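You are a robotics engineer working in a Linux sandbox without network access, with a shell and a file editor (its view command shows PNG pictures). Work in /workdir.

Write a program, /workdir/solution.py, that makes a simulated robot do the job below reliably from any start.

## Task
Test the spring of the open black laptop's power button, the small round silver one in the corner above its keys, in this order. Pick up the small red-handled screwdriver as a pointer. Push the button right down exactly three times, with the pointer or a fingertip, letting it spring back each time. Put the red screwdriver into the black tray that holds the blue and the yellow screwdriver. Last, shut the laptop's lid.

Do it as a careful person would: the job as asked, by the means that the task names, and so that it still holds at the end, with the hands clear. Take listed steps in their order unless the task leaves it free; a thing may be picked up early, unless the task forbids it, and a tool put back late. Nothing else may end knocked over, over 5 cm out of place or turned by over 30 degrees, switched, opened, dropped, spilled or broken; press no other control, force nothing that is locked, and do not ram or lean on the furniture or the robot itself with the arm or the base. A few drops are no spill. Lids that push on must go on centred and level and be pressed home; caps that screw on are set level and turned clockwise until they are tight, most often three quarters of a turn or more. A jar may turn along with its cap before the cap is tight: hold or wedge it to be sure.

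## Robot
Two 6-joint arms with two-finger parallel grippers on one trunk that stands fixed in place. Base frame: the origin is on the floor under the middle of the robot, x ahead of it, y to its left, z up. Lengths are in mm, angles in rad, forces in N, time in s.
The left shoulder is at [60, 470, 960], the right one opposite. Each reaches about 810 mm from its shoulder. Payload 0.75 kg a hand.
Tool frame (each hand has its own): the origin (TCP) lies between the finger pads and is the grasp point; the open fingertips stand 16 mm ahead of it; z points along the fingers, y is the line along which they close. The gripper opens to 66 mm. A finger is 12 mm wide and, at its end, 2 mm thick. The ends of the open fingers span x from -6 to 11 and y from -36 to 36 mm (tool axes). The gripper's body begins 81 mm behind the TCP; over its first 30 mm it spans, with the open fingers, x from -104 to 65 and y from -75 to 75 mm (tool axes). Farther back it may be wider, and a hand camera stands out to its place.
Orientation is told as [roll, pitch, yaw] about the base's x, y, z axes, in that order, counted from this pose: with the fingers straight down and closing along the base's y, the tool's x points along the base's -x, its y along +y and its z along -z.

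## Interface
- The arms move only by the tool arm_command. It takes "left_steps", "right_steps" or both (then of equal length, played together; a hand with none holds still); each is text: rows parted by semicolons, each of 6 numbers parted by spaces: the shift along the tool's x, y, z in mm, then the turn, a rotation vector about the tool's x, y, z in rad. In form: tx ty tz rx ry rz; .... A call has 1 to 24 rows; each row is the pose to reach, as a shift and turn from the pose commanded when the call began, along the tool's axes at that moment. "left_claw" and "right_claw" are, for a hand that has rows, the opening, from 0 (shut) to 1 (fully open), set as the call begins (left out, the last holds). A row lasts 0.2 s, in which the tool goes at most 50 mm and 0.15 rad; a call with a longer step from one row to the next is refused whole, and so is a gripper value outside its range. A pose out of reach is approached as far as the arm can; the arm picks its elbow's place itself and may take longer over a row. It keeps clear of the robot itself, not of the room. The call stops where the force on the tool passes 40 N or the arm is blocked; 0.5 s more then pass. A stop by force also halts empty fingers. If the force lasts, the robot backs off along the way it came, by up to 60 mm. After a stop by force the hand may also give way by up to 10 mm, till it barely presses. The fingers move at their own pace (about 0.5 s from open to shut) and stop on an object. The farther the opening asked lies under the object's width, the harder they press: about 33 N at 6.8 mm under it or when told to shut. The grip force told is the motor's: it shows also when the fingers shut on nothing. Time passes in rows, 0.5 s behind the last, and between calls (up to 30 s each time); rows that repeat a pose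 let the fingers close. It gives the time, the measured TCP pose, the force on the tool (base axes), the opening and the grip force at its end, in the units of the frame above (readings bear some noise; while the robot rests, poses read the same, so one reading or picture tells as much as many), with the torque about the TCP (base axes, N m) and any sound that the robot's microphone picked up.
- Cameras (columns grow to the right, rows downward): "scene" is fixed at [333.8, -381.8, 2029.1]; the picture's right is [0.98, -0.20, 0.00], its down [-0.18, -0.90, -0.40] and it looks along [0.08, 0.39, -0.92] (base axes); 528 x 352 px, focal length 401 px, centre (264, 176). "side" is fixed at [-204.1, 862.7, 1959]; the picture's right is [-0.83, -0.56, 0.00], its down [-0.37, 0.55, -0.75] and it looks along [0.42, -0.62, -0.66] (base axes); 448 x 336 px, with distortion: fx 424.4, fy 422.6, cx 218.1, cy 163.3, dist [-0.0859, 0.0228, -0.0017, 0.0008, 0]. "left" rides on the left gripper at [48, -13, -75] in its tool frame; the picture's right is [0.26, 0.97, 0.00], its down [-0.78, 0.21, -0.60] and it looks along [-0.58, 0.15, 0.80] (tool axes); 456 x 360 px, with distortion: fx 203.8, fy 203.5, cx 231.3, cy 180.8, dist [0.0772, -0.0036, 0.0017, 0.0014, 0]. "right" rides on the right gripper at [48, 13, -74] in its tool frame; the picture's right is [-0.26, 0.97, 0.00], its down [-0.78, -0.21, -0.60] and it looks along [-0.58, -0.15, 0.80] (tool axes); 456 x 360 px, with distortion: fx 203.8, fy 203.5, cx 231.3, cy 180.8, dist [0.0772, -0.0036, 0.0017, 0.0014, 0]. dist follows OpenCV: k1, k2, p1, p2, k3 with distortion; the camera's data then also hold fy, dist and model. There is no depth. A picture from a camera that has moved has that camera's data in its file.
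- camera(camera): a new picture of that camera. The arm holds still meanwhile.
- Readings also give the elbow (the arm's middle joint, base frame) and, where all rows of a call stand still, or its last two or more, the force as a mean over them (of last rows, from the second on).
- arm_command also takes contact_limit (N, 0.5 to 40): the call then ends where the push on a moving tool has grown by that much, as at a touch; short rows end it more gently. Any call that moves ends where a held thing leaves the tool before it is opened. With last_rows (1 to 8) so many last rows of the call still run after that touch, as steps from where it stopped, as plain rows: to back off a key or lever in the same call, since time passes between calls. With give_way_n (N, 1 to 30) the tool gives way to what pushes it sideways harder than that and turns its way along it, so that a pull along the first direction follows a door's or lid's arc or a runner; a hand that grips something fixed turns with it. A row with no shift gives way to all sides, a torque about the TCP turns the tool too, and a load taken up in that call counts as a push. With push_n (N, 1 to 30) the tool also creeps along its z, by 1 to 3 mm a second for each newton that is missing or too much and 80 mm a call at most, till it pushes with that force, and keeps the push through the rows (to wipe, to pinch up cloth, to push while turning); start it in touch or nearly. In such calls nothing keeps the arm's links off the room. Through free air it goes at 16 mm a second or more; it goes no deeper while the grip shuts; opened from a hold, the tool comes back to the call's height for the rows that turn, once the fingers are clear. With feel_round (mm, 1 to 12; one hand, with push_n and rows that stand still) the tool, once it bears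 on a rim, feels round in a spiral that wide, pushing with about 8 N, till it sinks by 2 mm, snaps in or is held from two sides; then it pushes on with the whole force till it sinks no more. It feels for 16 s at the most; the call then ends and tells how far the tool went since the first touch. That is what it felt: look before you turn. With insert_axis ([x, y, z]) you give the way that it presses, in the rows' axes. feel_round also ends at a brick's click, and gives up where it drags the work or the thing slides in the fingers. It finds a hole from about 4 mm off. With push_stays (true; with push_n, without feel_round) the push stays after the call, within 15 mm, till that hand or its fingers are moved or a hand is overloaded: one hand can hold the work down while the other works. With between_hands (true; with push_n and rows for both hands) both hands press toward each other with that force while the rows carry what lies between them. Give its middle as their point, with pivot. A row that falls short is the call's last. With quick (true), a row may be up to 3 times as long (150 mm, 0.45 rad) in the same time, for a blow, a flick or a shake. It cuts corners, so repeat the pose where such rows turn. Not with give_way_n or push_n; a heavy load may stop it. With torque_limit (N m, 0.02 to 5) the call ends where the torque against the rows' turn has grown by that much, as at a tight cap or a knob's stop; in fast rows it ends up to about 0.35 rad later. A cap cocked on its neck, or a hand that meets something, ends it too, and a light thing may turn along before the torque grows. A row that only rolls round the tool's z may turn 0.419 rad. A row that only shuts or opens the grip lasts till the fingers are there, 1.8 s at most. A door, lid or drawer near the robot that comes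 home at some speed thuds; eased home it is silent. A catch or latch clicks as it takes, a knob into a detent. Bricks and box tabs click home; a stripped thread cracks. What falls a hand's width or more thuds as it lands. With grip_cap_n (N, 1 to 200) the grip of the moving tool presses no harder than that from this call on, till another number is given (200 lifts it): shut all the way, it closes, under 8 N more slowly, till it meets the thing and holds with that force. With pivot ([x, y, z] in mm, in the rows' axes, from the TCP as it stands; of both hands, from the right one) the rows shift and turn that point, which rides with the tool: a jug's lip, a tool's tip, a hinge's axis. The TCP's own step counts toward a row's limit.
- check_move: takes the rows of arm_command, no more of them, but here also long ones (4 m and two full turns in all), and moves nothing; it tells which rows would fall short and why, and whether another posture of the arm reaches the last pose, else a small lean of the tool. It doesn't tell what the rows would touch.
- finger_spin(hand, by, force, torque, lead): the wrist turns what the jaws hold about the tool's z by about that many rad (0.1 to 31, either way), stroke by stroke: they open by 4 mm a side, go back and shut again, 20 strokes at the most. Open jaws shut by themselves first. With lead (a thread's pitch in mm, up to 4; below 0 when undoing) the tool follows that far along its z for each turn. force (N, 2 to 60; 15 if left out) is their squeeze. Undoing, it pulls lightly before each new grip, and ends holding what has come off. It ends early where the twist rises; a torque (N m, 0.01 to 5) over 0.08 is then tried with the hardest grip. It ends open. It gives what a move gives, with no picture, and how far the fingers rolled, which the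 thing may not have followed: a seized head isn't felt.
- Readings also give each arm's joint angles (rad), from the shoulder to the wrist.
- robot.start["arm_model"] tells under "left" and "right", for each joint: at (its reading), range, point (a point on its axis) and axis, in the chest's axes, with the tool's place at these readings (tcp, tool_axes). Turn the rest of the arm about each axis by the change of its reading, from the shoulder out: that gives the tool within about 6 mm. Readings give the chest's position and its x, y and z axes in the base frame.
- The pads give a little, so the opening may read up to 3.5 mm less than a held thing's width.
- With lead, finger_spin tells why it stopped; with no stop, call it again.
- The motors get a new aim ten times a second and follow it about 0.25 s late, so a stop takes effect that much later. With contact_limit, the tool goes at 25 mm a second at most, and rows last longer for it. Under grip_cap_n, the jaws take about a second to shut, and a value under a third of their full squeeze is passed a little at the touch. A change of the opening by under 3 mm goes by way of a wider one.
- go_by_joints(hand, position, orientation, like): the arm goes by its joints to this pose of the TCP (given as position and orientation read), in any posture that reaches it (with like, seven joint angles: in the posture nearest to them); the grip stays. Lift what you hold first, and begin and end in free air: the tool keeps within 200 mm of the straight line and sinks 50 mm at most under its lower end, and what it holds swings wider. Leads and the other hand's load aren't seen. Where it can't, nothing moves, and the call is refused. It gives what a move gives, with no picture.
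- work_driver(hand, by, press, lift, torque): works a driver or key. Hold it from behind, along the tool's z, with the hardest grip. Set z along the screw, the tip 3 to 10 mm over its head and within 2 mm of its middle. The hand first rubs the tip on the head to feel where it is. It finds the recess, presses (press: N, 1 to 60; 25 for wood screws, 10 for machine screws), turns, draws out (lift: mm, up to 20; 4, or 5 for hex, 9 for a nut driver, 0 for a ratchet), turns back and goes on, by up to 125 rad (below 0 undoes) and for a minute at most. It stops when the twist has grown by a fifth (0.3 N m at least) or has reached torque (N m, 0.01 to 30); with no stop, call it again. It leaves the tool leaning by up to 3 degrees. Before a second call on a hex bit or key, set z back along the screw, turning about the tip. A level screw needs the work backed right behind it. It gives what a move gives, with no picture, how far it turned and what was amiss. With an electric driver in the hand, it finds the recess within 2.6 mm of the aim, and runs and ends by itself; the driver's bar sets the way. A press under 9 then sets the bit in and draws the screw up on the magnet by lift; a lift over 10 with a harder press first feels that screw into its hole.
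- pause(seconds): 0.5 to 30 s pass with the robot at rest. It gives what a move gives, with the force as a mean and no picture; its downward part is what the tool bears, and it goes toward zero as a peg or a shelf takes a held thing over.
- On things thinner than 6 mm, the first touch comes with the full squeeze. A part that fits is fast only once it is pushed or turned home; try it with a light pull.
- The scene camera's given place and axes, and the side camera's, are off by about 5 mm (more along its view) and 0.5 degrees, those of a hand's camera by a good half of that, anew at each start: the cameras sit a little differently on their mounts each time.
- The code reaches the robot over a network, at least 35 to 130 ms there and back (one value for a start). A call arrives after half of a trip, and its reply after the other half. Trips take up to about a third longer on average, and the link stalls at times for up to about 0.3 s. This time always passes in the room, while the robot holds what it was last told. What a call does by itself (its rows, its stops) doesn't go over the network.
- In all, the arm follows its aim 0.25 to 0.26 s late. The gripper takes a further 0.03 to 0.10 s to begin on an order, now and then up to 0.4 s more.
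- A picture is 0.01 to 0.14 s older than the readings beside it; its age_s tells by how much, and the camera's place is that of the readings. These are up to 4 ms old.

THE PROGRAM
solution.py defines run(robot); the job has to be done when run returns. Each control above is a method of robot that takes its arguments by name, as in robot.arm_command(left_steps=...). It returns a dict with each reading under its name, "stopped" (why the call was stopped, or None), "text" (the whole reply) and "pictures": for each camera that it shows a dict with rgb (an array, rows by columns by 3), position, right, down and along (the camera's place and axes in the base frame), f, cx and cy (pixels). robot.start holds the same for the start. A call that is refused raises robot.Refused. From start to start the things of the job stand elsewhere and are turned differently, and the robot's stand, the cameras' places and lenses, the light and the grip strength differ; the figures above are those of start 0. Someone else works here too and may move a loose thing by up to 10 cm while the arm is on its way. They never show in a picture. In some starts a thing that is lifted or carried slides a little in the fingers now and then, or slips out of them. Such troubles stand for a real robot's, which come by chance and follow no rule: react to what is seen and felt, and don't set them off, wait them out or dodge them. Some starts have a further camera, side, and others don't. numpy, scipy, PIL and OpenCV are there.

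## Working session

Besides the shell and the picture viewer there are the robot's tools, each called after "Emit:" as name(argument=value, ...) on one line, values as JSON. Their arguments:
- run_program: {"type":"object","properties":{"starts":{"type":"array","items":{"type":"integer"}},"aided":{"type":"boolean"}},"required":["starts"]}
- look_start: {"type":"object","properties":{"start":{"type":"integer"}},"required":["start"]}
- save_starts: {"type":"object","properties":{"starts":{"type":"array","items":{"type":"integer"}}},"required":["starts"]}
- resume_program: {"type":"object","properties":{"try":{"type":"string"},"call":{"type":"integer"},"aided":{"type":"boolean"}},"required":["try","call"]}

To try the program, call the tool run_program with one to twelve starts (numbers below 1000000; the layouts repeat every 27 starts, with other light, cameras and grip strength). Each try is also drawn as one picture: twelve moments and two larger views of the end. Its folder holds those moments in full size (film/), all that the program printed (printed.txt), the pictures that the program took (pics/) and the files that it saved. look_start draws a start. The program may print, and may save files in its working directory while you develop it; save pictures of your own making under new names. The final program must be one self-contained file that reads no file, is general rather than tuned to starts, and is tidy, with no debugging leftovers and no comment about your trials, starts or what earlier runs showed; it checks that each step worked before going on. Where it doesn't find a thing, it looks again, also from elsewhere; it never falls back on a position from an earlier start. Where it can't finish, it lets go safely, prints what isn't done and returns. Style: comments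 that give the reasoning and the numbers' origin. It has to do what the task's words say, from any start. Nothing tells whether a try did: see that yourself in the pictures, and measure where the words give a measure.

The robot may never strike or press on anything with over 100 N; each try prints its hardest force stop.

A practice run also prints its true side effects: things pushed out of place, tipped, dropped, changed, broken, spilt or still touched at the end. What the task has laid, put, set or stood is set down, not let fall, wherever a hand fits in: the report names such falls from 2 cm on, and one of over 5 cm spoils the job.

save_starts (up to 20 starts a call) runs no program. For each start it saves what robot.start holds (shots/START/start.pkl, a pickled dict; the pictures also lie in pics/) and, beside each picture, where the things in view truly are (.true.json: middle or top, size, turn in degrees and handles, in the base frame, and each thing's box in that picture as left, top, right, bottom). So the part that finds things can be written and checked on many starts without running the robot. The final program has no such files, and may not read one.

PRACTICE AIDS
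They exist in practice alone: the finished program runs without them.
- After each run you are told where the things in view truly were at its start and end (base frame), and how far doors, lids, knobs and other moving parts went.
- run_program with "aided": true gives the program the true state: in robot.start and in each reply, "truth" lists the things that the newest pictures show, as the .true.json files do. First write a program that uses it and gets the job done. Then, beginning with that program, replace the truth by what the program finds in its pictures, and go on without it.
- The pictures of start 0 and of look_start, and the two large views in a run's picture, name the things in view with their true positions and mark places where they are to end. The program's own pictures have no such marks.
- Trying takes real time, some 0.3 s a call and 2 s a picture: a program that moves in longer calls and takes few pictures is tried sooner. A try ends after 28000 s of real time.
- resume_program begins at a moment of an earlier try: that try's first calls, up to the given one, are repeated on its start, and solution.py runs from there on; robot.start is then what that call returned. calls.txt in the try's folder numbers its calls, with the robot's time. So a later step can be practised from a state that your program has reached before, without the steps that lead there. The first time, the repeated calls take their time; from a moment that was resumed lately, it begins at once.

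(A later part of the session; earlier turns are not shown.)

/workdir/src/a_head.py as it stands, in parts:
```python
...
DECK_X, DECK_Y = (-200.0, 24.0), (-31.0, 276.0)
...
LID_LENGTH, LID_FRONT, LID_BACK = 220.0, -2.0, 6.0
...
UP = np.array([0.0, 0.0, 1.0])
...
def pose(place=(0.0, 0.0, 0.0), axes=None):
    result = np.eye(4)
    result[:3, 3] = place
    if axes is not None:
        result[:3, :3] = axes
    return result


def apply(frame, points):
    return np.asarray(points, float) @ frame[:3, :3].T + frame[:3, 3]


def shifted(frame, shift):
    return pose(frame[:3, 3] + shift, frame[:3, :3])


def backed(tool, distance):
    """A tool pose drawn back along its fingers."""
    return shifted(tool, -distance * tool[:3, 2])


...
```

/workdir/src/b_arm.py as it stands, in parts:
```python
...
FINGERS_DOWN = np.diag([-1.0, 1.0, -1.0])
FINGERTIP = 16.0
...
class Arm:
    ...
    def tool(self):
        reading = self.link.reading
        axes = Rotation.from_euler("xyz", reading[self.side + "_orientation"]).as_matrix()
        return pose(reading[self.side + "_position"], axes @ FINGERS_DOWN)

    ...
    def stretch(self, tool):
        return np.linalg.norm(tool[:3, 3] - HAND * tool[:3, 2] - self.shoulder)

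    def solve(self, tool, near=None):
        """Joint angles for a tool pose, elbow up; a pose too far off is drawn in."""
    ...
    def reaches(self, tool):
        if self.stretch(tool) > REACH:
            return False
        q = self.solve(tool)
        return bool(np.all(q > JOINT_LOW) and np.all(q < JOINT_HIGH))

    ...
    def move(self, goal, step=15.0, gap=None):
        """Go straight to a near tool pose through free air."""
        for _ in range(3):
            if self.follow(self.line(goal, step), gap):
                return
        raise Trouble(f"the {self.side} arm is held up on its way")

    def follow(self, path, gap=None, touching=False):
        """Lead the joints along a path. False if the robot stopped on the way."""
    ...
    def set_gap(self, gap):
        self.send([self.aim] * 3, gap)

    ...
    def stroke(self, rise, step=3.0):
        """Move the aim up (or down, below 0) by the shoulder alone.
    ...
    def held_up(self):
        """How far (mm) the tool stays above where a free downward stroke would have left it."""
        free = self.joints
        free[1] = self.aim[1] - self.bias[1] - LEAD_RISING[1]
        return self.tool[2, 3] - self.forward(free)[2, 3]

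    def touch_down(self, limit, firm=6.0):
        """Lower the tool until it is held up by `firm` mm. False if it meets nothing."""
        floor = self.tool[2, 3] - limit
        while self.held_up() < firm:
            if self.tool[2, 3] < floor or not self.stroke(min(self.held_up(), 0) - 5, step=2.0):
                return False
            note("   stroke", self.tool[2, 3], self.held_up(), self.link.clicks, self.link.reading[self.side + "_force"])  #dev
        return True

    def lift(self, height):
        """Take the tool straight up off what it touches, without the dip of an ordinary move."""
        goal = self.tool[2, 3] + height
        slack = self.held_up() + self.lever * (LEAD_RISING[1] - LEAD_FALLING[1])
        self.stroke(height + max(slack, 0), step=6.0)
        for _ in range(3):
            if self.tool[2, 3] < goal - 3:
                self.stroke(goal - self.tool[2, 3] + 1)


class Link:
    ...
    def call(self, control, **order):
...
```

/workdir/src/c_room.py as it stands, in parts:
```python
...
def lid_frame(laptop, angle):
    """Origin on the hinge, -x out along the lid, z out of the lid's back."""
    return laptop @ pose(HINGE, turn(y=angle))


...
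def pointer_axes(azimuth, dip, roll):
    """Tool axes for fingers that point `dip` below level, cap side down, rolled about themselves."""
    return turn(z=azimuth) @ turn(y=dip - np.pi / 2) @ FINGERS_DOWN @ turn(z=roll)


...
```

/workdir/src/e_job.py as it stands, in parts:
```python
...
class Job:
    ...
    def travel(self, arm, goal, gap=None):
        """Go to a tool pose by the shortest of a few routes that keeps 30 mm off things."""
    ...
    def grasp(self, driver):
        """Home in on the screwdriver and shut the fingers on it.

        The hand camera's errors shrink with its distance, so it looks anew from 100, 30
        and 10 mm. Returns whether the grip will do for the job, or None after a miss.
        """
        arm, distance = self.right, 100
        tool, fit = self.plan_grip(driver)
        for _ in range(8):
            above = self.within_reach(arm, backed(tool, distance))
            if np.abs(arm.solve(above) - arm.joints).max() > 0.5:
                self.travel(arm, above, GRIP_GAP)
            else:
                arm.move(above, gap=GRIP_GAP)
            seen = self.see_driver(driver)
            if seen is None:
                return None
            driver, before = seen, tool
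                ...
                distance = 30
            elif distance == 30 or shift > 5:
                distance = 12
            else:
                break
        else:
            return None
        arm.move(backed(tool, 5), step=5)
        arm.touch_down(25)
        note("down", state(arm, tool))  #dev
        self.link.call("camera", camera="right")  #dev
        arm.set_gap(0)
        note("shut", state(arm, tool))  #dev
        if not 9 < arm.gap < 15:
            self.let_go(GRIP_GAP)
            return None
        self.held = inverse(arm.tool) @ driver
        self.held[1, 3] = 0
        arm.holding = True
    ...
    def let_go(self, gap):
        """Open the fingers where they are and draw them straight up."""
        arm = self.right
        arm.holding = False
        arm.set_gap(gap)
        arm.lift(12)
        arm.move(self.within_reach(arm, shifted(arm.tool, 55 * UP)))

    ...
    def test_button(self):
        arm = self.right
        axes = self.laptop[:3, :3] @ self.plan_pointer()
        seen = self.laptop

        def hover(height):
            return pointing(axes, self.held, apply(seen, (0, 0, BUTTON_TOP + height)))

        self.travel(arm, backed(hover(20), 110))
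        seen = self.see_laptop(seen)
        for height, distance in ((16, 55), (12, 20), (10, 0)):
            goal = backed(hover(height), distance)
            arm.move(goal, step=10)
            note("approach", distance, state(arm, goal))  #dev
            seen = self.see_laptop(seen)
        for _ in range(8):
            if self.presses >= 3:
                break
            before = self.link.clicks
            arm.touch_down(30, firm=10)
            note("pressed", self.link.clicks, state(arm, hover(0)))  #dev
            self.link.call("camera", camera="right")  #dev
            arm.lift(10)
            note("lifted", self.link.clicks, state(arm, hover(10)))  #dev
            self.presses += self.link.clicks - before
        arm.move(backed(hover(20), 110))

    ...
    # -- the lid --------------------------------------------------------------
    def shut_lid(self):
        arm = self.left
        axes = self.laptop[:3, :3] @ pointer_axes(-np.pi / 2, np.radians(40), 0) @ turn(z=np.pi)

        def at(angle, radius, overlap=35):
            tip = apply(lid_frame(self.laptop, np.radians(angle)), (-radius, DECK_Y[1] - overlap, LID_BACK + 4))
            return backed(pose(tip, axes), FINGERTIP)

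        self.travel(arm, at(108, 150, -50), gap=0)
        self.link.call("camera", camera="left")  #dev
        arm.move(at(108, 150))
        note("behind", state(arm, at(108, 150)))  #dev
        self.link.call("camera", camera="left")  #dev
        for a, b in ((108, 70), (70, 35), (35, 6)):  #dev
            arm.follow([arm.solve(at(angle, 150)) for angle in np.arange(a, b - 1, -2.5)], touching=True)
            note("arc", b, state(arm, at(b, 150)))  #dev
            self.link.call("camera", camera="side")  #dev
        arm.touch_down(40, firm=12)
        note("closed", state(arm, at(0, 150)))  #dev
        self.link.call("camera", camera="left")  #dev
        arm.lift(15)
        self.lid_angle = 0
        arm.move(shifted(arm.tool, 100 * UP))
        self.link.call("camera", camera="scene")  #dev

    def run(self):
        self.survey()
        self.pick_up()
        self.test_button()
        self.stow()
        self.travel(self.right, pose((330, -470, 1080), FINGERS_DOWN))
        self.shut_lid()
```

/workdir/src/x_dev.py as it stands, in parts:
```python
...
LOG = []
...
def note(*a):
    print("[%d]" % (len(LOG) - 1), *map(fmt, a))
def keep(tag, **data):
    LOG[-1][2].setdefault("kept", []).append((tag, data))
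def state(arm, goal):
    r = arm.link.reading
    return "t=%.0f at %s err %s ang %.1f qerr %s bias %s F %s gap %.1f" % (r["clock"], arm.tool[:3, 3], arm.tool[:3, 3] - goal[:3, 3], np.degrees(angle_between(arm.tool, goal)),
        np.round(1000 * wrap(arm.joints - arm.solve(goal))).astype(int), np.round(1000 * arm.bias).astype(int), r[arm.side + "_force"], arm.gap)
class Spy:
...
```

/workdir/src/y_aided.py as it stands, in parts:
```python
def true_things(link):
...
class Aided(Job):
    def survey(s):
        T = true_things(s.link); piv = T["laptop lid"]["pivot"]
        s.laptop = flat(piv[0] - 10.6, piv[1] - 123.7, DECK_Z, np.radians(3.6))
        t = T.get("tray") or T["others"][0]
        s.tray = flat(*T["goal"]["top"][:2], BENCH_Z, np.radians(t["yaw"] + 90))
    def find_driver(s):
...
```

```bash
cd /workdir && cat > dev/lid1.py <<'E'

class LidTest(Aided):
    def lap(s):
        T=true_things(s.link);l=T.get('laptop',{});d=T.get('laptop lid',{})
        return "lap %s yaw %s tilt %s lid %s piv %s axis %s"%(l.get('centre'),l.get('yaw'),l.get('tilt'),d.get('now'),d.get('pivot'),d.get('axis'))
    def run(s):
        s.survey()
        side = VARIANT
        arm = s.left if side>0 else s.right
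        edge = DECK_Y[1] if side>0 else DECK_Y[0]
        def at(angle, overlap=40):
            radius=np.interp(angle,(10,55),(80,185))
            dip=np.interp(angle,(10,80),(50,25))
            axes = s.laptop[:3, :3] @ pointer_axes(-side*np.pi / 2, np.radians(dip), 0)
            tip = apply(lid_frame(s.laptop, np.radians(angle)), (-radius, edge - side*overlap, LID_BACK + 4))
            return backed(pose(tip, axes), FINGERTIP)
        print([(a,arm.reaches(at(a)),int(arm.stretch(at(a))),np.round(arm.solve(at(a))[3:],2).tolist()) for a in (102,80,50,20,0)])
        s.link.call("camera", camera="side")
        note(s.lap())
        s.travel(arm, at(102,-50), gap=0)
        arm.move(at(102))
        note("behind", state(arm, at(102)), s.lap())
        A=[102,92,88,84,80,75,68,60,50,40,30,20,10,4]
        for a,b in zip(A,A[1:]):
            arm.follow([arm.solve(at(angle)) for angle in np.arange(a-1, b - .5, -1)], touching=True)
            note("arc", b, arm.tool[:3,3]-at(b)[:3,3], s.lap())
        s.link.call("camera", camera="side")
        for k in range(7):
            arm.stroke(-4,2)
            note("stroke",arm.tool[:3,3],arm.held_up(),s.lap())
            if arm.held_up()>14: break
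        arm.lift(15)
        arm.move(shifted(arm.tool, 100 * UP))
        s.link.call("camera", camera="side")
        note(s.lap())
def run(robot):
    try:
        LidTest(Spy(robot)).run()
    except Exception:
        traceback.print_exc(file=__import__("sys").stdout)
    pickle.dump(LOG, open("log.pkl", "wb"))
E
(cat src/a_head.py src/b_arm.py src/c_room.py src/e_job.py src/x_dev.py src/y_aided.py dev/lid1.py; echo "VARIANT=1") > solution.py && python3 -c "import solution"
```

```text
(no output)
```

Emit:
run_program(starts=[9,10], aided=true)

```text
start 9: the program ran to its end; ended at 50 s after 24 calls; force stops 0; side effects: none; picture: runs/010_start9/film.png
truly, at the start (base frame, mm): precision screwdriver middle [460.0, -433.0, 887.0], turned -123.0 degrees; screwdriver tray top [482.0, -241.0, 884.0], turned -90.0 degrees; laptop lid middle [483.0, 50.0, 1017.0], turned to 85.3 degrees (shut 0.0, open 120.0); scrubbing brush middle [447.0, 550.0, 922.0], turned 0.0 degrees; vice jaw middle [360.0, 740.0, 950.0], slid to 0.0 (shut 0.0, open 80.0); vice screw bar middle [285.0, 740.0, 926.0], turned to 0.0 degrees (shut 0.0, open -200.0); precision screwdriver middle [480.0, -279.0, 891.0], turned -93.0 degrees; screwdriver tray middle [482.0, -241.0, 900.0], turned -93.0 degrees; spray bottle trigger middle [595.0, 748.0, 1105.0], turned to -0.0 degrees (shut 0.0, open 20.0); memory board middle [539.0, 291.0, 881.0], turned 2.0 degrees; precision screwdriver middle [483.0, -227.0, 891.0], turned -93.0 degrees
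truly, at the end (base frame, mm): precision screwdriver middle [460.0, -433.0, 887.0], turned -123.0 degrees; screwdriver tray top [482.0, -241.0, 884.0], turned -90.0 degrees; laptop lid middle [381.0, 43.0, 912.0], turned to -0.0 degrees (shut 0.0, open 120.0); laptop middle [383.0, 43.0, 894.0], turned -86.0 degrees; repair mat middle [522.0, 40.0, 881.0], turned -106.0 degrees; memory board middle [539.0, 291.0, 881.0], turned 2.0 degrees; coax socket middle [639.0, 310.0, 885.0], turned -140.0 degrees; ribbon offcut middle [667.0, 103.0, 884.0], turned -120.0 degrees; contact strip middle [669.0, 101.0, 890.0], turned 41.0 degrees; magnet ring middle [686.0, 176.0, 899.0], turned -102.0 degrees; chip middle [666.0, 81.0, 887.0], turned -125.0 degrees; plastic offcut middle [653.0, 305.0, 891.0], turned -76.0 degrees; disk actuator arm middle [668.0, 246.0, 881.0], turned -90.0 degrees; flex offcut middle [663.0, 289.0, 890.0], turned -116.0 degrees; steel bracket middle [679.0, 102.0, 889.0], turned -56.0 degrees; usb socket middle [687.0, 202.0, 889.0], turned -98.0 degrees
truly, parts that move: laptop lid turns from 0 (shut) to 120 (open) degrees: 85.3 at the start, -0 to 85.3 on the way, -0 at the end; vice jaw slides from 0 (shut) to 80 (open) mm: 0 at the start, 0 to 0 on the way, 0 at the end; vice screw bar turns from 0 (shut) to -200 (open) degrees: 0 at the start, 0 to 0 on the way, 0 at the end; spray bottle trigger turns from 0 (shut) to 20 (open) degrees: -0 at the start, -0 to -0 on the way, -0 at the end
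avel left 2 -18.37
[4] behind t=10 at [ 529.5  179.9 1095.4] err [-0.7 -0.6 -0.2] ang 0.4 qerr [-3  1 -3  8  0 -6] bias [ 1  0  1 -8  1  4] F [-16.7, 6.8, -5.0] gap 0.0 lap [384.0, 43.0, 894.0] yaw -86.0 tilt 0 lid 85.3 piv [490.0, 50.0, 910.0] axis [-0.06, 1.0, 0.0]
[5] arc 92 [-0.7  1.8 -1.8] lap [384.0, 43.0, 894.0] yaw -86.0 tilt 0 lid 85.2 piv [490.0, 50.0, 910.0] axis [-0.06, 1.0, 0.0]
[6] arc 88 [ 2.1  3.7 -1.8] lap [383.0, 43.0, 894.0] yaw -86.0 tilt 2 lid 84.5 piv [489.0, 50.0, 913.0] axis [-0.06, 1.0, -0.01]
[7] arc 84 [ 1.2  4.6 -2.2] lap [383.0, 43.0, 894.0] yaw -86.0 tilt 2 lid 80.7 piv [489.0, 50.0, 913.0] axis [-0.06, 1.0, -0.01]
[8] arc 80 [ 0.6  4.7 -1.3] lap [383.0, 43.0, 894.0] yaw -86.0 tilt 2 lid 76.4 piv [488.0, 50.0, 913.0] axis [-0.06, 1.0, -0.01]
[9] arc 75 [ 0.1  3.6 -1.1] lap [383.0, 43.0, 894.0] yaw -86.0 tilt 2 lid 71.5 piv [488.0, 50.0, 913.0] axis [-0.06, 1.0, -0.01]
[10] arc 68 [-0.1  4.3 -0.1] lap [383.0, 43.0, 894.0] yaw -86.0 tilt 2 lid 65.0 piv [488.0, 50.0, 913.0] axis [-0.06, 1.0, -0.01]
[11] arc 60 [-1.5  2.6 -0. ] lap [383.0, 43.0, 894.0] yaw -86.0 tilt 2 lid 57.4 piv [488.0, 50.0, 913.0] axis [-0.06, 1.0, -0.01]
[12] arc 50 [-2.1  3.3  1.8] lap [383.0, 43.0, 894.0] yaw -86.0 tilt 2 lid 48.1 piv [488.0, 50.0, 913.0] axis [-0.06, 1.0, -0.01]
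[13] arc 40 [-1.   2.8 -1.4] lap [383.0, 43.0, 894.0] yaw -86.0 tilt 2 lid 36.6 piv [488.0, 50.0, 913.0] axis [-0.06, 1.0, -0.01]
[14] arc 30 [-3.2  2.7 -1.8] lap [383.0, 43.0, 894.0] yaw -86.0 tilt 2 lid 25.1 piv [488.0, 50.0, 913.0] axis [-0.06, 1.0, -0.01]
[15] arc 20 [-1.2  1.5 -0.7] lap [383.0, 43.0, 894.0] yaw -86.0 tilt 2 lid 14.9 piv [488.0, 50.0, 913.0] axis [-0.06, 1.0, -0.01]
[16] arc 10 [-1.7  2.5 -1.4] lap [383.0, 43.0, 894.0] yaw -86.0 tilt 2 lid 3.4 piv [488.0, 50.0, 913.0] axis [-0.06, 1.0, -0.01]
[17]    !! None ['heard: thud']
[17] arc 4 [0.6 2.3 1.7] lap [383.0, 43.0, 894.0] yaw -86.0 tilt 2 lid -0.0 piv [488.0, 50.0, 913.0] axis [-0.06, 1.0, -0.01]
[19] stroke [404.  170.4 939.5] 6.06 lap [383.0, 43.0, 894.0] yaw -86.0 tilt 2 lid -0.0 piv [488.0, 50.0, 913.0] axis [-0.06, 1.0, -0.01]
[20] stroke [404.1 170.4 939.3] 10.20 lap [383.0, 43.0, 894.0] yaw -86.0 tilt 2 lid -0.0 piv [488.0, 49.0, 913.0] axis [-0.06, 1.0, -0.01]
[21] stroke [404.1 170.3 939.3] 14.08 lap [383.0, 43.0, 894.0] yaw -86.0 tilt 2 lid -0.0 piv [488.0, 49.0, 913.0] axis [-0.06, 1.0, -0.01]
[24] lap [383.0, 43.0, 894.0] yaw -86.0 tilt 2 lid -0.0 piv [488.0, 49.0, 913.0] axis [-0.06, 1.0, -0.01]

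start 10: the program ran to its end; ended at 0 s after 0 calls; force stops 0; side effects: none; picture: runs/010_start10/film.png
truly, at the start (base frame, mm): precision screwdriver middle [459.0, -247.0, 887.0], turned 17.0 degrees; screwdriver tray top [532.0, -91.0, 884.0], turned -90.0 degrees; laptop lid middle [533.0, 200.0, 1017.0], turned to 85.3 degrees (shut 0.0, open 120.0); scrubbing brush middle [497.0, 700.0, 922.0], turned 0.0 degrees; memory board middle [589.0, 441.0, 881.0], turned 2.0 degrees; laptop middle [434.0, 193.0, 894.0], turned -86.0 degrees; coax socket middle [638.0, 420.0, 885.0], turned -76.0 degrees
truly, at the end (base frame, mm): precision screwdriver middle [459.0, -247.0, 887.0], turned 17.0 degrees; screwdriver tray top [532.0, -91.0, 884.0], turned -90.0 degrees; laptop lid middle [533.0, 200.0, 1017.0], turned to 85.3 degrees (shut 0.0, open 120.0); scrubbing brush middle [497.0, 700.0, 922.0], turned 0.0 degrees; memory board middle [589.0, 441.0, 881.0], turned 2.0 degrees; laptop middle [434.0, 193.0, 894.0], turned -86.0 degrees; coax socket middle [638.0, 420.0, 885.0], turned -76.0 degrees
truly, parts that move: laptop lid turns from 0 (shut) to 120 (open) degrees: 85.3 at the start, 85.3 to 85.3 on the way, 85.3 at the end
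Traceback (most recent call last):
  File "solution.py", line 802, in run
    LidTest(Spy(robot)).run()
    ~~~~~~~~~~~~~~~~~~~~~~~^^
  File "solution.py", line 771, in run
    s.survey()
    ~~~~~~~~^^
  File "solution.py", line 737, in survey
    t = T.get("tray") or T["others"][0]
                         ~^^^^^^^^^^
KeyError: 'others'
```

```bash
cd /workdir && cat runs/010*/printed.txt; sed -i 's/^VARIANT=1/VARIANT=-1/' solution.py
```

```text
Traceback (most recent call last):
  File "solution.py", line 802, in run
    LidTest(Spy(robot)).run()
    ~~~~~~~~~~~~~~~~~~~~~~~^^
  File "solution.py", line 771, in run
    s.survey()
    ~~~~~~~~^^
  File "solution.py", line 737, in survey
    t = T.get("tray") or T["others"][0]
                         ~^^^^^^^^^^
KeyError: 'others'
[(102, True, 520, [-1.15, 1.26, 1.54]), (80, True, 462, [-1.18, 1.17, 1.62]), (50, True, 400, [-1.01, 1.01, 1.54]), (20, True, 390, [-0.89, 0.86, 1.56]), (0, True, 396, [-0.85, 0.82, 1.57])]
[1] lap None yaw None tilt None lid 85.3 piv [490.0, 50.0, 910.0] axis [-0.06, 1.0, 0.0]
[1] travel left 2 -18.37
[4] behind t=10 at [ 529.5  179.9 1095.4] err [-0.7 -0.6 -0.2] ang 0.4 qerr [-3  1 -3  8  0 -6] bias [ 1  0  1 -8  1  4] F [-16.7, 6.8, -5.0] gap 0.0 lap [384.0, 43.0, 894.0] yaw -86.0 tilt 0 lid 85.3 piv [490.0, 50.0, 910.0] axis [-0.06, 1.0, 0.0]
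[5] arc 92 [-0.7  1.8 -1.8] lap [384.0, 43.0, 894.0] yaw -86.0 tilt 0 lid 85.2 piv [490.0, 50.0, 910.0] axis [-0.06, 1.0, 0.0]
[6] arc 88 [ 2.1  3.7 -1.8] lap [383.0, 43.0, 894.0] yaw -86.0 tilt 2 lid 84.5 piv [489.0, 50.0, 913.0] axis [-0.06, 1.0, -0.01]
[7] arc 84 [ 1.2  4.6 -2.2] lap [383.0, 43.0, 894.0] yaw -86.0 tilt 2 lid 80.7 piv [489.0, 50.0, 913.0] axis [-0.06, 1.0, -0.01]
[8] arc 80 [ 0.6  4.7 -1.3] lap [383.0, 43.0, 894.0] yaw -86.0 tilt 2 lid 76.4 piv [488.0, 50.0, 913.0] axis [-0.06, 1.0, -0.01]
[9] arc 75 [ 0.1  3.6 -1.1] lap [383.0, 43.0, 894.0] yaw -86.0 tilt 2 lid 71.5 piv [488.0, 50.0, 913.0] axis [-0.06, 1.0, -0.01]
[10] arc 68 [-0.1  4.3 -0.1] lap [383.0, 43.0, 894.0] yaw -86.0 tilt 2 lid 65.0 piv [488.0, 50.0, 913.0] axis [-0.06, 1.0, -0.01]
[11] arc 60 [-1.5  2.6 -0. ] lap [383.0, 43.0, 894.0] yaw -86.0 tilt 2 lid 57.4 piv [488.0, 50.0, 913.0] axis [-0.06, 1.0, -0.01]
[12] arc 50 [-2.1  3.3  1.8] lap [383.0, 43.0, 894.0] yaw -86.0 tilt 2 lid 48.1 piv [488.0, 50.0, 913.0] axis [-0.06, 1.0, -0.01]
[13] arc 40 [-1.   2.8 -1.4] lap [383.0, 43.0, 894.0] yaw -86.0 tilt 2 lid 36.6 piv [488.0, 50.0, 913.0] axis [-0.06, 1.0, -0.01]
[14] arc 30 [-3.2  2.7 -1.8] lap [383.0, 43.0, 894.0] yaw -86.0 tilt 2 lid 25.1 piv [488.0, 50.0, 913.0] axis [-0.06, 1.0, -0.01]
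[15] arc 20 [-1.2  1.5 -0.7] lap [383.0, 43.0, 894.0] yaw -86.0 tilt 2 lid 14.9 piv [488.0, 50.0, 913.0] axis [-0.06, 1.0, -0.01]
[16] arc 10 [-1.7  2.5 -1.4] lap [383.0, 43.0, 894.0] yaw -86.0 tilt 2 lid 3.4 piv [488.0, 50.0, 913.0] axis [-0.06, 1.0, -0.01]
[17]    !! None ['heard: thud']
[17] arc 4 [0.6 2.3 1.7] lap [383.0, 43.0, 894.0] yaw -86.0 tilt 2 lid -0.0 piv [488.0, 50.0, 913.0] axis [-0.06, 1.0, -0.01]
[19] stroke [404.  170.4 939.5] 6.06 lap [383.0, 43.0, 894.0] yaw -86.0 tilt 2 lid -0.0 piv [488.0, 50.0, 913.0] axis [-0.06, 1.0, -0.01]
[20] stroke [404.1 170.4 939.3] 10.20 lap [383.0, 43.0, 894.0] yaw -86.0 tilt 2 lid -0.0 piv [488.0, 49.0, 913.0] axis [-0.06, 1.0, -0.01]
[21] stroke [404.1 170.3 939.3] 14.08 lap [383.0, 43.0, 894.0] yaw -86.0 tilt 2 lid -0.0 piv [488.0, 49.0, 913.0] axis [-0.06, 1.0, -0.01]
[24] lap [383.0, 43.0, 894.0] yaw -86.0 tilt 2 lid -0.0 piv [488.0, 49.0, 913.0] axis [-0.06, 1.0, -0.01]
```

Emit:
run_program(starts=[9,10], aided=true)

```text
start 9: the program ran to its end; ended at 52 s after 25 calls; force stops 0; side effects: none; picture: runs/011_start9/film.png
truly, at the start (base frame, mm): precision screwdriver middle [460.0, -433.0, 887.0], turned -123.0 degrees; screwdriver tray top [482.0, -241.0, 884.0], turned -90.0 degrees; laptop lid middle [483.0, 50.0, 1017.0], turned to 85.3 degrees (shut 0.0, open 120.0); scrubbing brush middle [447.0, 550.0, 922.0], turned 0.0 degrees; vice jaw middle [360.0, 740.0, 950.0], slid to 0.0 (shut 0.0, open 80.0); vice screw bar middle [285.0, 740.0, 926.0], turned to 0.0 degrees (shut 0.0, open -200.0); precision screwdriver middle [480.0, -279.0, 891.0], turned -93.0 degrees; screwdriver tray middle [482.0, -241.0, 900.0], turned -93.0 degrees; spray bottle trigger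 middle [595.0, 748.0, 1105.0], turned to -0.0 degrees (shut 0.0, open 20.0); memory board middle [539.0, 291.0, 881.0], turned 2.0 degrees; precision screwdriver middle [483.0, -227.0, 891.0], turned -93.0 degrees
truly, at the end (base frame, mm): precision screwdriver middle [460.0, -433.0, 887.0], turned -123.0 degrees; screwdriver tray top [482.0, -241.0, 884.0], turned -90.0 degrees; laptop lid middle [379.0, 44.0, 912.0], turned to -0.0 degrees (shut 0.0, open 120.0); laptop middle [381.0, 44.0, 894.0], turned -87.0 degrees; repair mat middle [522.0, 41.0, 881.0], turned -106.0 degrees; screwdriver tray middle [482.0, -241.0, 900.0], turned -93.0 degrees; precision screwdriver middle [483.0, -227.0, 891.0], turned -93.0 degrees; plastic offcut middle [577.0, -199.0, 922.0], turned -145.0 degrees; switch board middle [614.0, -158.0, 884.0], turned -146.0 degrees; precision screwdriver middle [480.0, -279.0, 891.0], turned -93.0 degrees; sleeve offcut middle [614.0, 8.0, 884.0], turned -38.0 degrees; spindle motor middle [634.0, -174.0, 891.0], turned -90.0 degrees; scrubbing brush middle [447.0, 550.0, 922.0], turned 0.0 degrees; plastic offcut middle [660.0, -80.0, 884.0], turned -89.0 degrees; board fragment middle [617.0, -243.0, 896.0], turned 131.0 degrees; tuner can middle [635.0, -216.0, 888.0], turned -86.0 degrees
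truly, parts that move: laptop lid turns from 0 (shut) to 120 (open) degrees: 85.3 at the start, -0 to 85.3 on the way, -0 at the end; vice jaw slides from 0 (shut) to 80 (open) mm: 0 at the start, 0 to 0 on the way, 0 at the end; vice screw bar turns from 0 (shut) to -200 (open) degrees: 0 at the start, 0 to 0 on the way, 0 at the end; spray bottle trigger turns from 0 (shut) to 20 (open) degrees: -0 at the start, -0 to -0 on the way, -0 at the end
[  0   1  -8 -14   7  10] bias [ 1 -3  6  9 -2 -5] F [-28.5, -14.3, -8.3] gap 0.0 lap None yaw None tilt None lid 85.3 piv [490.0, 50.0, 910.0] axis [-0.06, 1.0, 0.0]
[5] arc 92 [ 0.9  0.4 -4. ] lap [384.0, 43.0, 894.0] yaw -86.0 tilt 0 lid 85.3 piv [490.0, 50.0, 910.0] axis [-0.06, 1.0, 0.0]
[6] arc 88 [ 2.  -0.6 -2.2] lap [384.0, 43.0, 894.0] yaw -86.0 tilt 1 lid 85.1 piv [489.0, 50.0, 912.0] axis [-0.06, 1.0, -0.01]
[7] arc 84 [ 3.1 -1.1 -2.8] lap [383.0, 43.0, 894.0] yaw -87.0 tilt 2 lid 82.6 piv [488.0, 50.0, 913.0] axis [-0.06, 1.0, -0.01]
[8] arc 80 [ 2.9 -1.5 -3.3] lap [383.0, 43.0, 894.0] yaw -87.0 tilt 2 lid 78.7 piv [488.0, 50.0, 913.0] axis [-0.06, 1.0, -0.01]
[9] arc 75 [ 3.5 -3.  -2.9] lap [383.0, 43.0, 894.0] yaw -87.0 tilt 2 lid 74.2 piv [488.0, 50.0, 913.0] axis [-0.06, 1.0, -0.01]
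[10] arc 68 [ 3.1 -2.7 -2. ] lap [382.0, 43.0, 894.0] yaw -87.0 tilt 2 lid 67.4 piv [488.0, 49.0, 913.0] axis [-0.06, 1.0, -0.01]
[11] arc 60 [ 0.8 -3.  -1. ] lap [382.0, 43.0, 894.0] yaw -87.0 tilt 2 lid 59.4 piv [487.0, 49.0, 913.0] axis [-0.05, 1.0, -0.01]
[12] arc 50 [-1.4 -1.3  2.8] lap [382.0, 43.0, 894.0] yaw -87.0 tilt 2 lid 50.4 piv [487.0, 49.0, 913.0] axis [-0.05, 1.0, -0.01]
[13] arc 40 [ 0.1 -2.2 -1.9] lap [382.0, 43.0, 894.0] yaw -87.0 tilt 2 lid 38.9 piv [487.0, 49.0, 913.0] axis [-0.05, 1.0, -0.01]
[14] arc 30 [-1.8 -2.  -1.6] lap [382.0, 43.0, 894.0] yaw -87.0 tilt 2 lid 27.5 piv [487.0, 49.0, 913.0] axis [-0.05, 1.0, -0.01]
[15] arc 20 [-0.7 -2.  -0.9] lap [382.0, 43.0, 894.0] yaw -87.0 tilt 2 lid 16.7 piv [487.0, 49.0, 913.0] axis [-0.05, 1.0, -0.01]
[16] arc 10 [-1.3 -1.7 -1.7] lap [382.0, 43.0, 894.0] yaw -87.0 tilt 2 lid 4.5 piv [487.0, 49.0, 913.0] axis [-0.05, 1.0, -0.01]
[17] arc 4 [ 0.6 -1.8  0.4] lap [382.0, 43.0, 894.0] yaw -87.0 tilt 2 lid -0.0 piv [487.0, 49.0, 913.0] axis [-0.05, 1.0, -0.01]
[19] stroke [419.9 -80.7 937.1] 5.99 lap [382.0, 43.0, 894.0] yaw -87.0 tilt 1 lid -0.0 piv [488.0, 49.0, 911.0] axis [-0.05, 1.0, 0.0]
[20] stroke [420.  -80.7 936.3] 8.67 lap [382.0, 44.0, 894.0] yaw -87.0 tilt 0 lid -0.0 piv [488.0, 49.0, 910.0] axis [-0.05, 1.0, 0.0]
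[21] stroke [420.  -80.6 936.2] 12.29 lap [382.0, 44.0, 894.0] yaw -87.0 tilt 0 lid -0.0 piv [488.0, 49.0, 910.0] axis [-0.05, 1.0, 0.0]
[22] stroke [420.1 -80.5 936.2] 16.21 lap [382.0, 44.0, 894.0] yaw -87.0 tilt 0 lid -0.0 piv [488.0, 49.0, 910.0] axis [-0.05, 1.0, 0.0]
[25] lap [381.0, 44.0, 894.0] yaw -87.0 tilt 2 lid -0.0 piv [487.0, 50.0, 913.0] axis [-0.05, 1.0, -0.01]

start 10: the program ran to its end; ended at 0 s after 0 calls; force stops 0; side effects: none; picture: runs/011_start10/film.png
truly, at the start (base frame, mm): precision screwdriver middle [459.0, -247.0, 887.0], turned 17.0 degrees; screwdriver tray top [532.0, -91.0, 884.0], turned -90.0 degrees; laptop lid middle [533.0, 200.0, 1017.0], turned to 85.3 degrees (shut 0.0, open 120.0); scrubbing brush middle [497.0, 700.0, 922.0], turned 0.0 degrees; memory board middle [589.0, 441.0, 881.0], turned 2.0 degrees; laptop middle [434.0, 193.0, 894.0], turned -86.0 degrees; coax socket middle [638.0, 420.0, 885.0], turned -76.0 degrees
truly, at the end (base frame, mm): precision screwdriver middle [459.0, -247.0, 887.0], turned 17.0 degrees; screwdriver tray top [532.0, -91.0, 884.0], turned -90.0 degrees; laptop lid middle [533.0, 200.0, 1017.0], turned to 85.3 degrees (shut 0.0, open 120.0); scrubbing brush middle [497.0, 700.0, 922.0], turned 0.0 degrees; memory board middle [589.0, 441.0, 881.0], turned 2.0 degrees; laptop middle [434.0, 193.0, 894.0], turned -86.0 degrees; coax socket middle [638.0, 420.0, 885.0], turned -76.0 degrees
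truly, parts that move: laptop lid turns from 0 (shut) to 120 (open) degrees: 85.3 at the start, 85.3 to 85.3 on the way, 85.3 at the end
Traceback (most recent call last):
  File "solution.py", line 802, in run
    LidTest(Spy(robot)).run()
    ~~~~~~~~~~~~~~~~~~~~~~~^^
  File "solution.py", line 771, in run
    s.survey()
    ~~~~~~~~^^
  File "solution.py", line 737, in survey
    t = T.get("tray") or T["others"][0]
                         ~^^^^^^^^^^
KeyError: 'others'
```

```bash
cd /workdir && cat runs/011*/printed.txt
```

```text
Traceback (most recent call last):
  File "solution.py", line 802, in run
    LidTest(Spy(robot)).run()
    ~~~~~~~~~~~~~~~~~~~~~~~^^
  File "solution.py", line 771, in run
    s.survey()
    ~~~~~~~~^^
  File "solution.py", line 737, in survey
    t = T.get("tray") or T["others"][0]
                         ~^^^^^^^^^^
KeyError: 'others'
[(102, False, 584, [1.08, 1.31, -1.31]), (80, True, 526, [1.13, 1.18, -1.48]), (50, True, 464, [0.97, 1.02, -1.45]), (20, True, 459, [0.83, 0.92, -1.45]), (0, True, 467, [0.77, 0.89, -1.44])]
[1] lap None yaw None tilt None lid 85.3 piv [490.0, 50.0, 910.0] axis [-0.06, 1.0, 0.0]
[1] travel right 2 -17.42
[4] behind t=10 at [ 546.   -76.3 1094.7] err [-0.3 -1.3 -0.9] ang 0.7 qerr [  0   1  -8 -14   7  10] bias [ 1 -3  6  9 -2 -5] F [-28.5, -14.3, -8.3] gap 0.0 lap None yaw None tilt None lid 85.3 piv [490.0, 50.0, 910.0] axis [-0.06, 1.0, 0.0]
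[5] arc 92 [ 0.9  0.4 -4. ] lap [384.0, 43.0, 894.0] yaw -86.0 tilt 0 lid 85.3 piv [490.0, 50.0, 910.0] axis [-0.06, 1.0, 0.0]
[6] arc 88 [ 2.  -0.6 -2.2] lap [384.0, 43.0, 894.0] yaw -86.0 tilt 1 lid 85.1 piv [489.0, 50.0, 912.0] axis [-0.06, 1.0, -0.01]
[7] arc 84 [ 3.1 -1.1 -2.8] lap [383.0, 43.0, 894.0] yaw -87.0 tilt 2 lid 82.6 piv [488.0, 50.0, 913.0] axis [-0.06, 1.0, -0.01]
[8] arc 80 [ 2.9 -1.5 -3.3] lap [383.0, 43.0, 894.0] yaw -87.0 tilt 2 lid 78.7 piv [488.0, 50.0, 913.0] axis [-0.06, 1.0, -0.01]
[9] arc 75 [ 3.5 -3.  -2.9] lap [383.0, 43.0, 894.0] yaw -87.0 tilt 2 lid 74.2 piv [488.0, 50.0, 913.0] axis [-0.06, 1.0, -0.01]
[10] arc 68 [ 3.1 -2.7 -2. ] lap [382.0, 43.0, 894.0] yaw -87.0 tilt 2 lid 67.4 piv [488.0, 49.0, 913.0] axis [-0.06, 1.0, -0.01]
[11] arc 60 [ 0.8 -3.  -1. ] lap [382.0, 43.0, 894.0] yaw -87.0 tilt 2 lid 59.4 piv [487.0, 49.0, 913.0] axis [-0.05, 1.0, -0.01]
[12] arc 50 [-1.4 -1.3  2.8] lap [382.0, 43.0, 894.0] yaw -87.0 tilt 2 lid 50.4 piv [487.0, 49.0, 913.0] axis [-0.05, 1.0, -0.01]
[13] arc 40 [ 0.1 -2.2 -1.9] lap [382.0, 43.0, 894.0] yaw -87.0 tilt 2 lid 38.9 piv [487.0, 49.0, 913.0] axis [-0.05, 1.0, -0.01]
[14] arc 30 [-1.8 -2.  -1.6] lap [382.0, 43.0, 894.0] yaw -87.0 tilt 2 lid 27.5 piv [487.0, 49.0, 913.0] axis [-0.05, 1.0, -0.01]
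[15] arc 20 [-0.7 -2.  -0.9] lap [382.0, 43.0, 894.0] yaw -87.0 tilt 2 lid 16.7 piv [487.0, 49.0, 913.0] axis [-0.05, 1.0, -0.01]
[16] arc 10 [-1.3 -1.7 -1.7] lap [382.0, 43.0, 894.0] yaw -87.0 tilt 2 lid 4.5 piv [487.0, 49.0, 913.0] axis [-0.05, 1.0, -0.01]
[17] arc 4 [ 0.6 -1.8  0.4] lap [382.0, 43.0, 894.0] yaw -87.0 tilt 2 lid -0.0 piv [487.0, 49.0, 913.0] axis [-0.05, 1.0, -0.01]
[19] stroke [419.9 -80.7 937.1] 5.99 lap [382.0, 43.0, 894.0] yaw -87.0 tilt 1 lid -0.0 piv [488.0, 49.0, 911.0] axis [-0.05, 1.0, 0.0]
[20] stroke [420.  -80.7 936.3] 8.67 lap [382.0, 44.0, 894.0] yaw -87.0 tilt 0 lid -0.0 piv [488.0, 49.0, 910.0] axis [-0.05, 1.0, 0.0]
[21] stroke [420.  -80.6 936.2] 12.29 lap [382.0, 44.0, 894.0] yaw -87.0 tilt 0 lid -0.0 piv [488.0, 49.0, 910.0] axis [-0.05, 1.0, 0.0]
[22] stroke [420.1 -80.5 936.2] 16.21 lap [382.0, 44.0, 894.0] yaw -87.0 tilt 0 lid -0.0 piv [488.0, 49.0, 910.0] axis [-0.05, 1.0, 0.0]
[25] lap [381.0, 44.0, 894.0] yaw -87.0 tilt 2 lid -0.0 piv [487.0, 50.0, 913.0] axis [-0.05, 1.0, -0.01]
```

```bash
cd /workdir && python3 - <<'E'
p='src/b_arm.py';s=open(p).read()
old=s[s.index('    def touch_down'):s.index('    def lift')]
new='''    def touch_down(self, limit, firm=4.5, step=4.0, until=lambda: False):
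        """Lower the tool until it is held up by `firm` mm. False if it meets nothing."""
        floor = self.tool[2, 3] - limit
        while self.held_up() < firm and not until():
            # After a lift the aim first has to cross the shoulder's dead band.
            slack = min(self.held_up() + 4, 0)
            if self.tool[2, 3] < floor or not self.stroke(slack - step, step=2.0):
                return False
            note("   stroke", self.tool[2, 3], self.held_up(), self.link.clicks, self.link.reading[self.side + "_force"])  #dev
        return True

    def ease(self):
        """Take the push off what the tool touches; the shoulder's friction keeps it there."""
        self.stroke(self.held_up() + 1)

'''
s=s.replace(old,new);open(p,'w').write(s)
p='src/e_job.py';s=open(p).read()
s=s.replace('''        arm.touch_down(25)
        note("down", state(arm, tool))''','''        arm.touch_down(25)
        arm.ease()
        note("down", state(arm, tool))''')
s=s.replace('''        arm.holding = False
        arm.set_gap(gap)''','''        arm.holding = False
        arm.ease()
        arm.set_gap(gap)''')
s=s.replace("backed(hover(20), 110))\n        seen","backed(hover(-5), 110))\n        seen")
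s=s.replace("((16, 55), (12, 20), (10, 0))","((4, 55), (8, 20), (9, 0))")
s=s.replace('''            arm.touch_down(30, firm=10)
''','''            arm.touch_down(30, firm=6, step=3, until=lambda: self.link.clicks > before)
            if self.link.clicks > before:
                arm.stroke(-2.5)
''')
s=s.replace("for _ in range(8):\n            if self.presses","for _ in range(4):\n            if self.presses")
old=s[s.index('    def shut_lid'):s.index('    def run(self)')]
new='''    def hook(self, angle, overlap=40):
        """The left hand's pose for pushing the lid at this angle (degrees) by its left edge.

        The laptop is light and may overhang the bench. So the fingers pull near the lid's
        top, where it takes the least force, and end between the hinge and the laptop's
        middle, where pressing cannot tip it.
        """
        radius = np.interp(angle, (10, 55), (80, 185))
        dip = np.radians(np.interp(angle, (10, 80), (50, 25)))
        lid = lid_frame(self.laptop, np.radians(angle))
        tip = apply(lid, (-radius, DECK_Y[1] - overlap, LID_BACK + 4))
        return backed(pose(tip, self.laptop[:3, :3] @ pointer_axes(-np.pi / 2, dip, 0)), FINGERTIP)

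    def shut_lid(self):
        arm = self.left
        self.travel(arm, self.hook(104, -50), gap=0)
        self.link.call("camera", camera="left")  #dev
        keep("lid", guess=self.laptop, tool=arm.tool, gap=arm.gap)  #dev
        arm.move(self.hook(104))
        note("behind", state(arm, self.hook(104)))  #dev
        angles = np.r_[np.arange(103, 16, -1.0), np.arange(16, 5, -0.35)]
        arm.follow([arm.solve(self.hook(angle)) for angle in angles], touching=True)
        arm.touch_down(25, firm=13, step=3)
        note("closed", state(arm, self.hook(0)))  #dev
        arm.lift(15)
        self.lid_angle = 0
        arm.move(shifted(arm.tool, 100 * UP))
        self.link.call("camera", camera="left")  #dev
        keep("shut", guess=self.laptop, tool=arm.tool, gap=arm.gap)  #dev
        self.travel(arm, pose((330, 470, 1120), FINGERS_DOWN))
        self.link.call("camera", camera="scene")  #dev

'''
s=s.replace(old,new);open(p,'w').write(s)
p='src/x_dev.py';s=open(p).read()
s=s.replace('''    print("[%d]" % (len(LOG) - 1), *map(fmt, a))''','''    with open("notes.txt", "a") as f: print("[%d]" % (len(LOG) - 1), *map(fmt, a), file=f)''')
open(p,'w').write(s)
p='src/y_aided.py';s=open(p).read()
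s=s.replace('''        t = T.get("tray") or T["others"][0]
''','').replace('np.radians(t["yaw"] + 90)','np.radians(T["goal"]["yaw"] - 3.4 + 90)')
open(p,'w').write(s)
E
cat src/a_head.py src/b_arm.py src/c_room.py src/e_job.py src/x_dev.py src/y_aided.py > solution.py && python3 -c "import solution"
```

```text
(no output)
```

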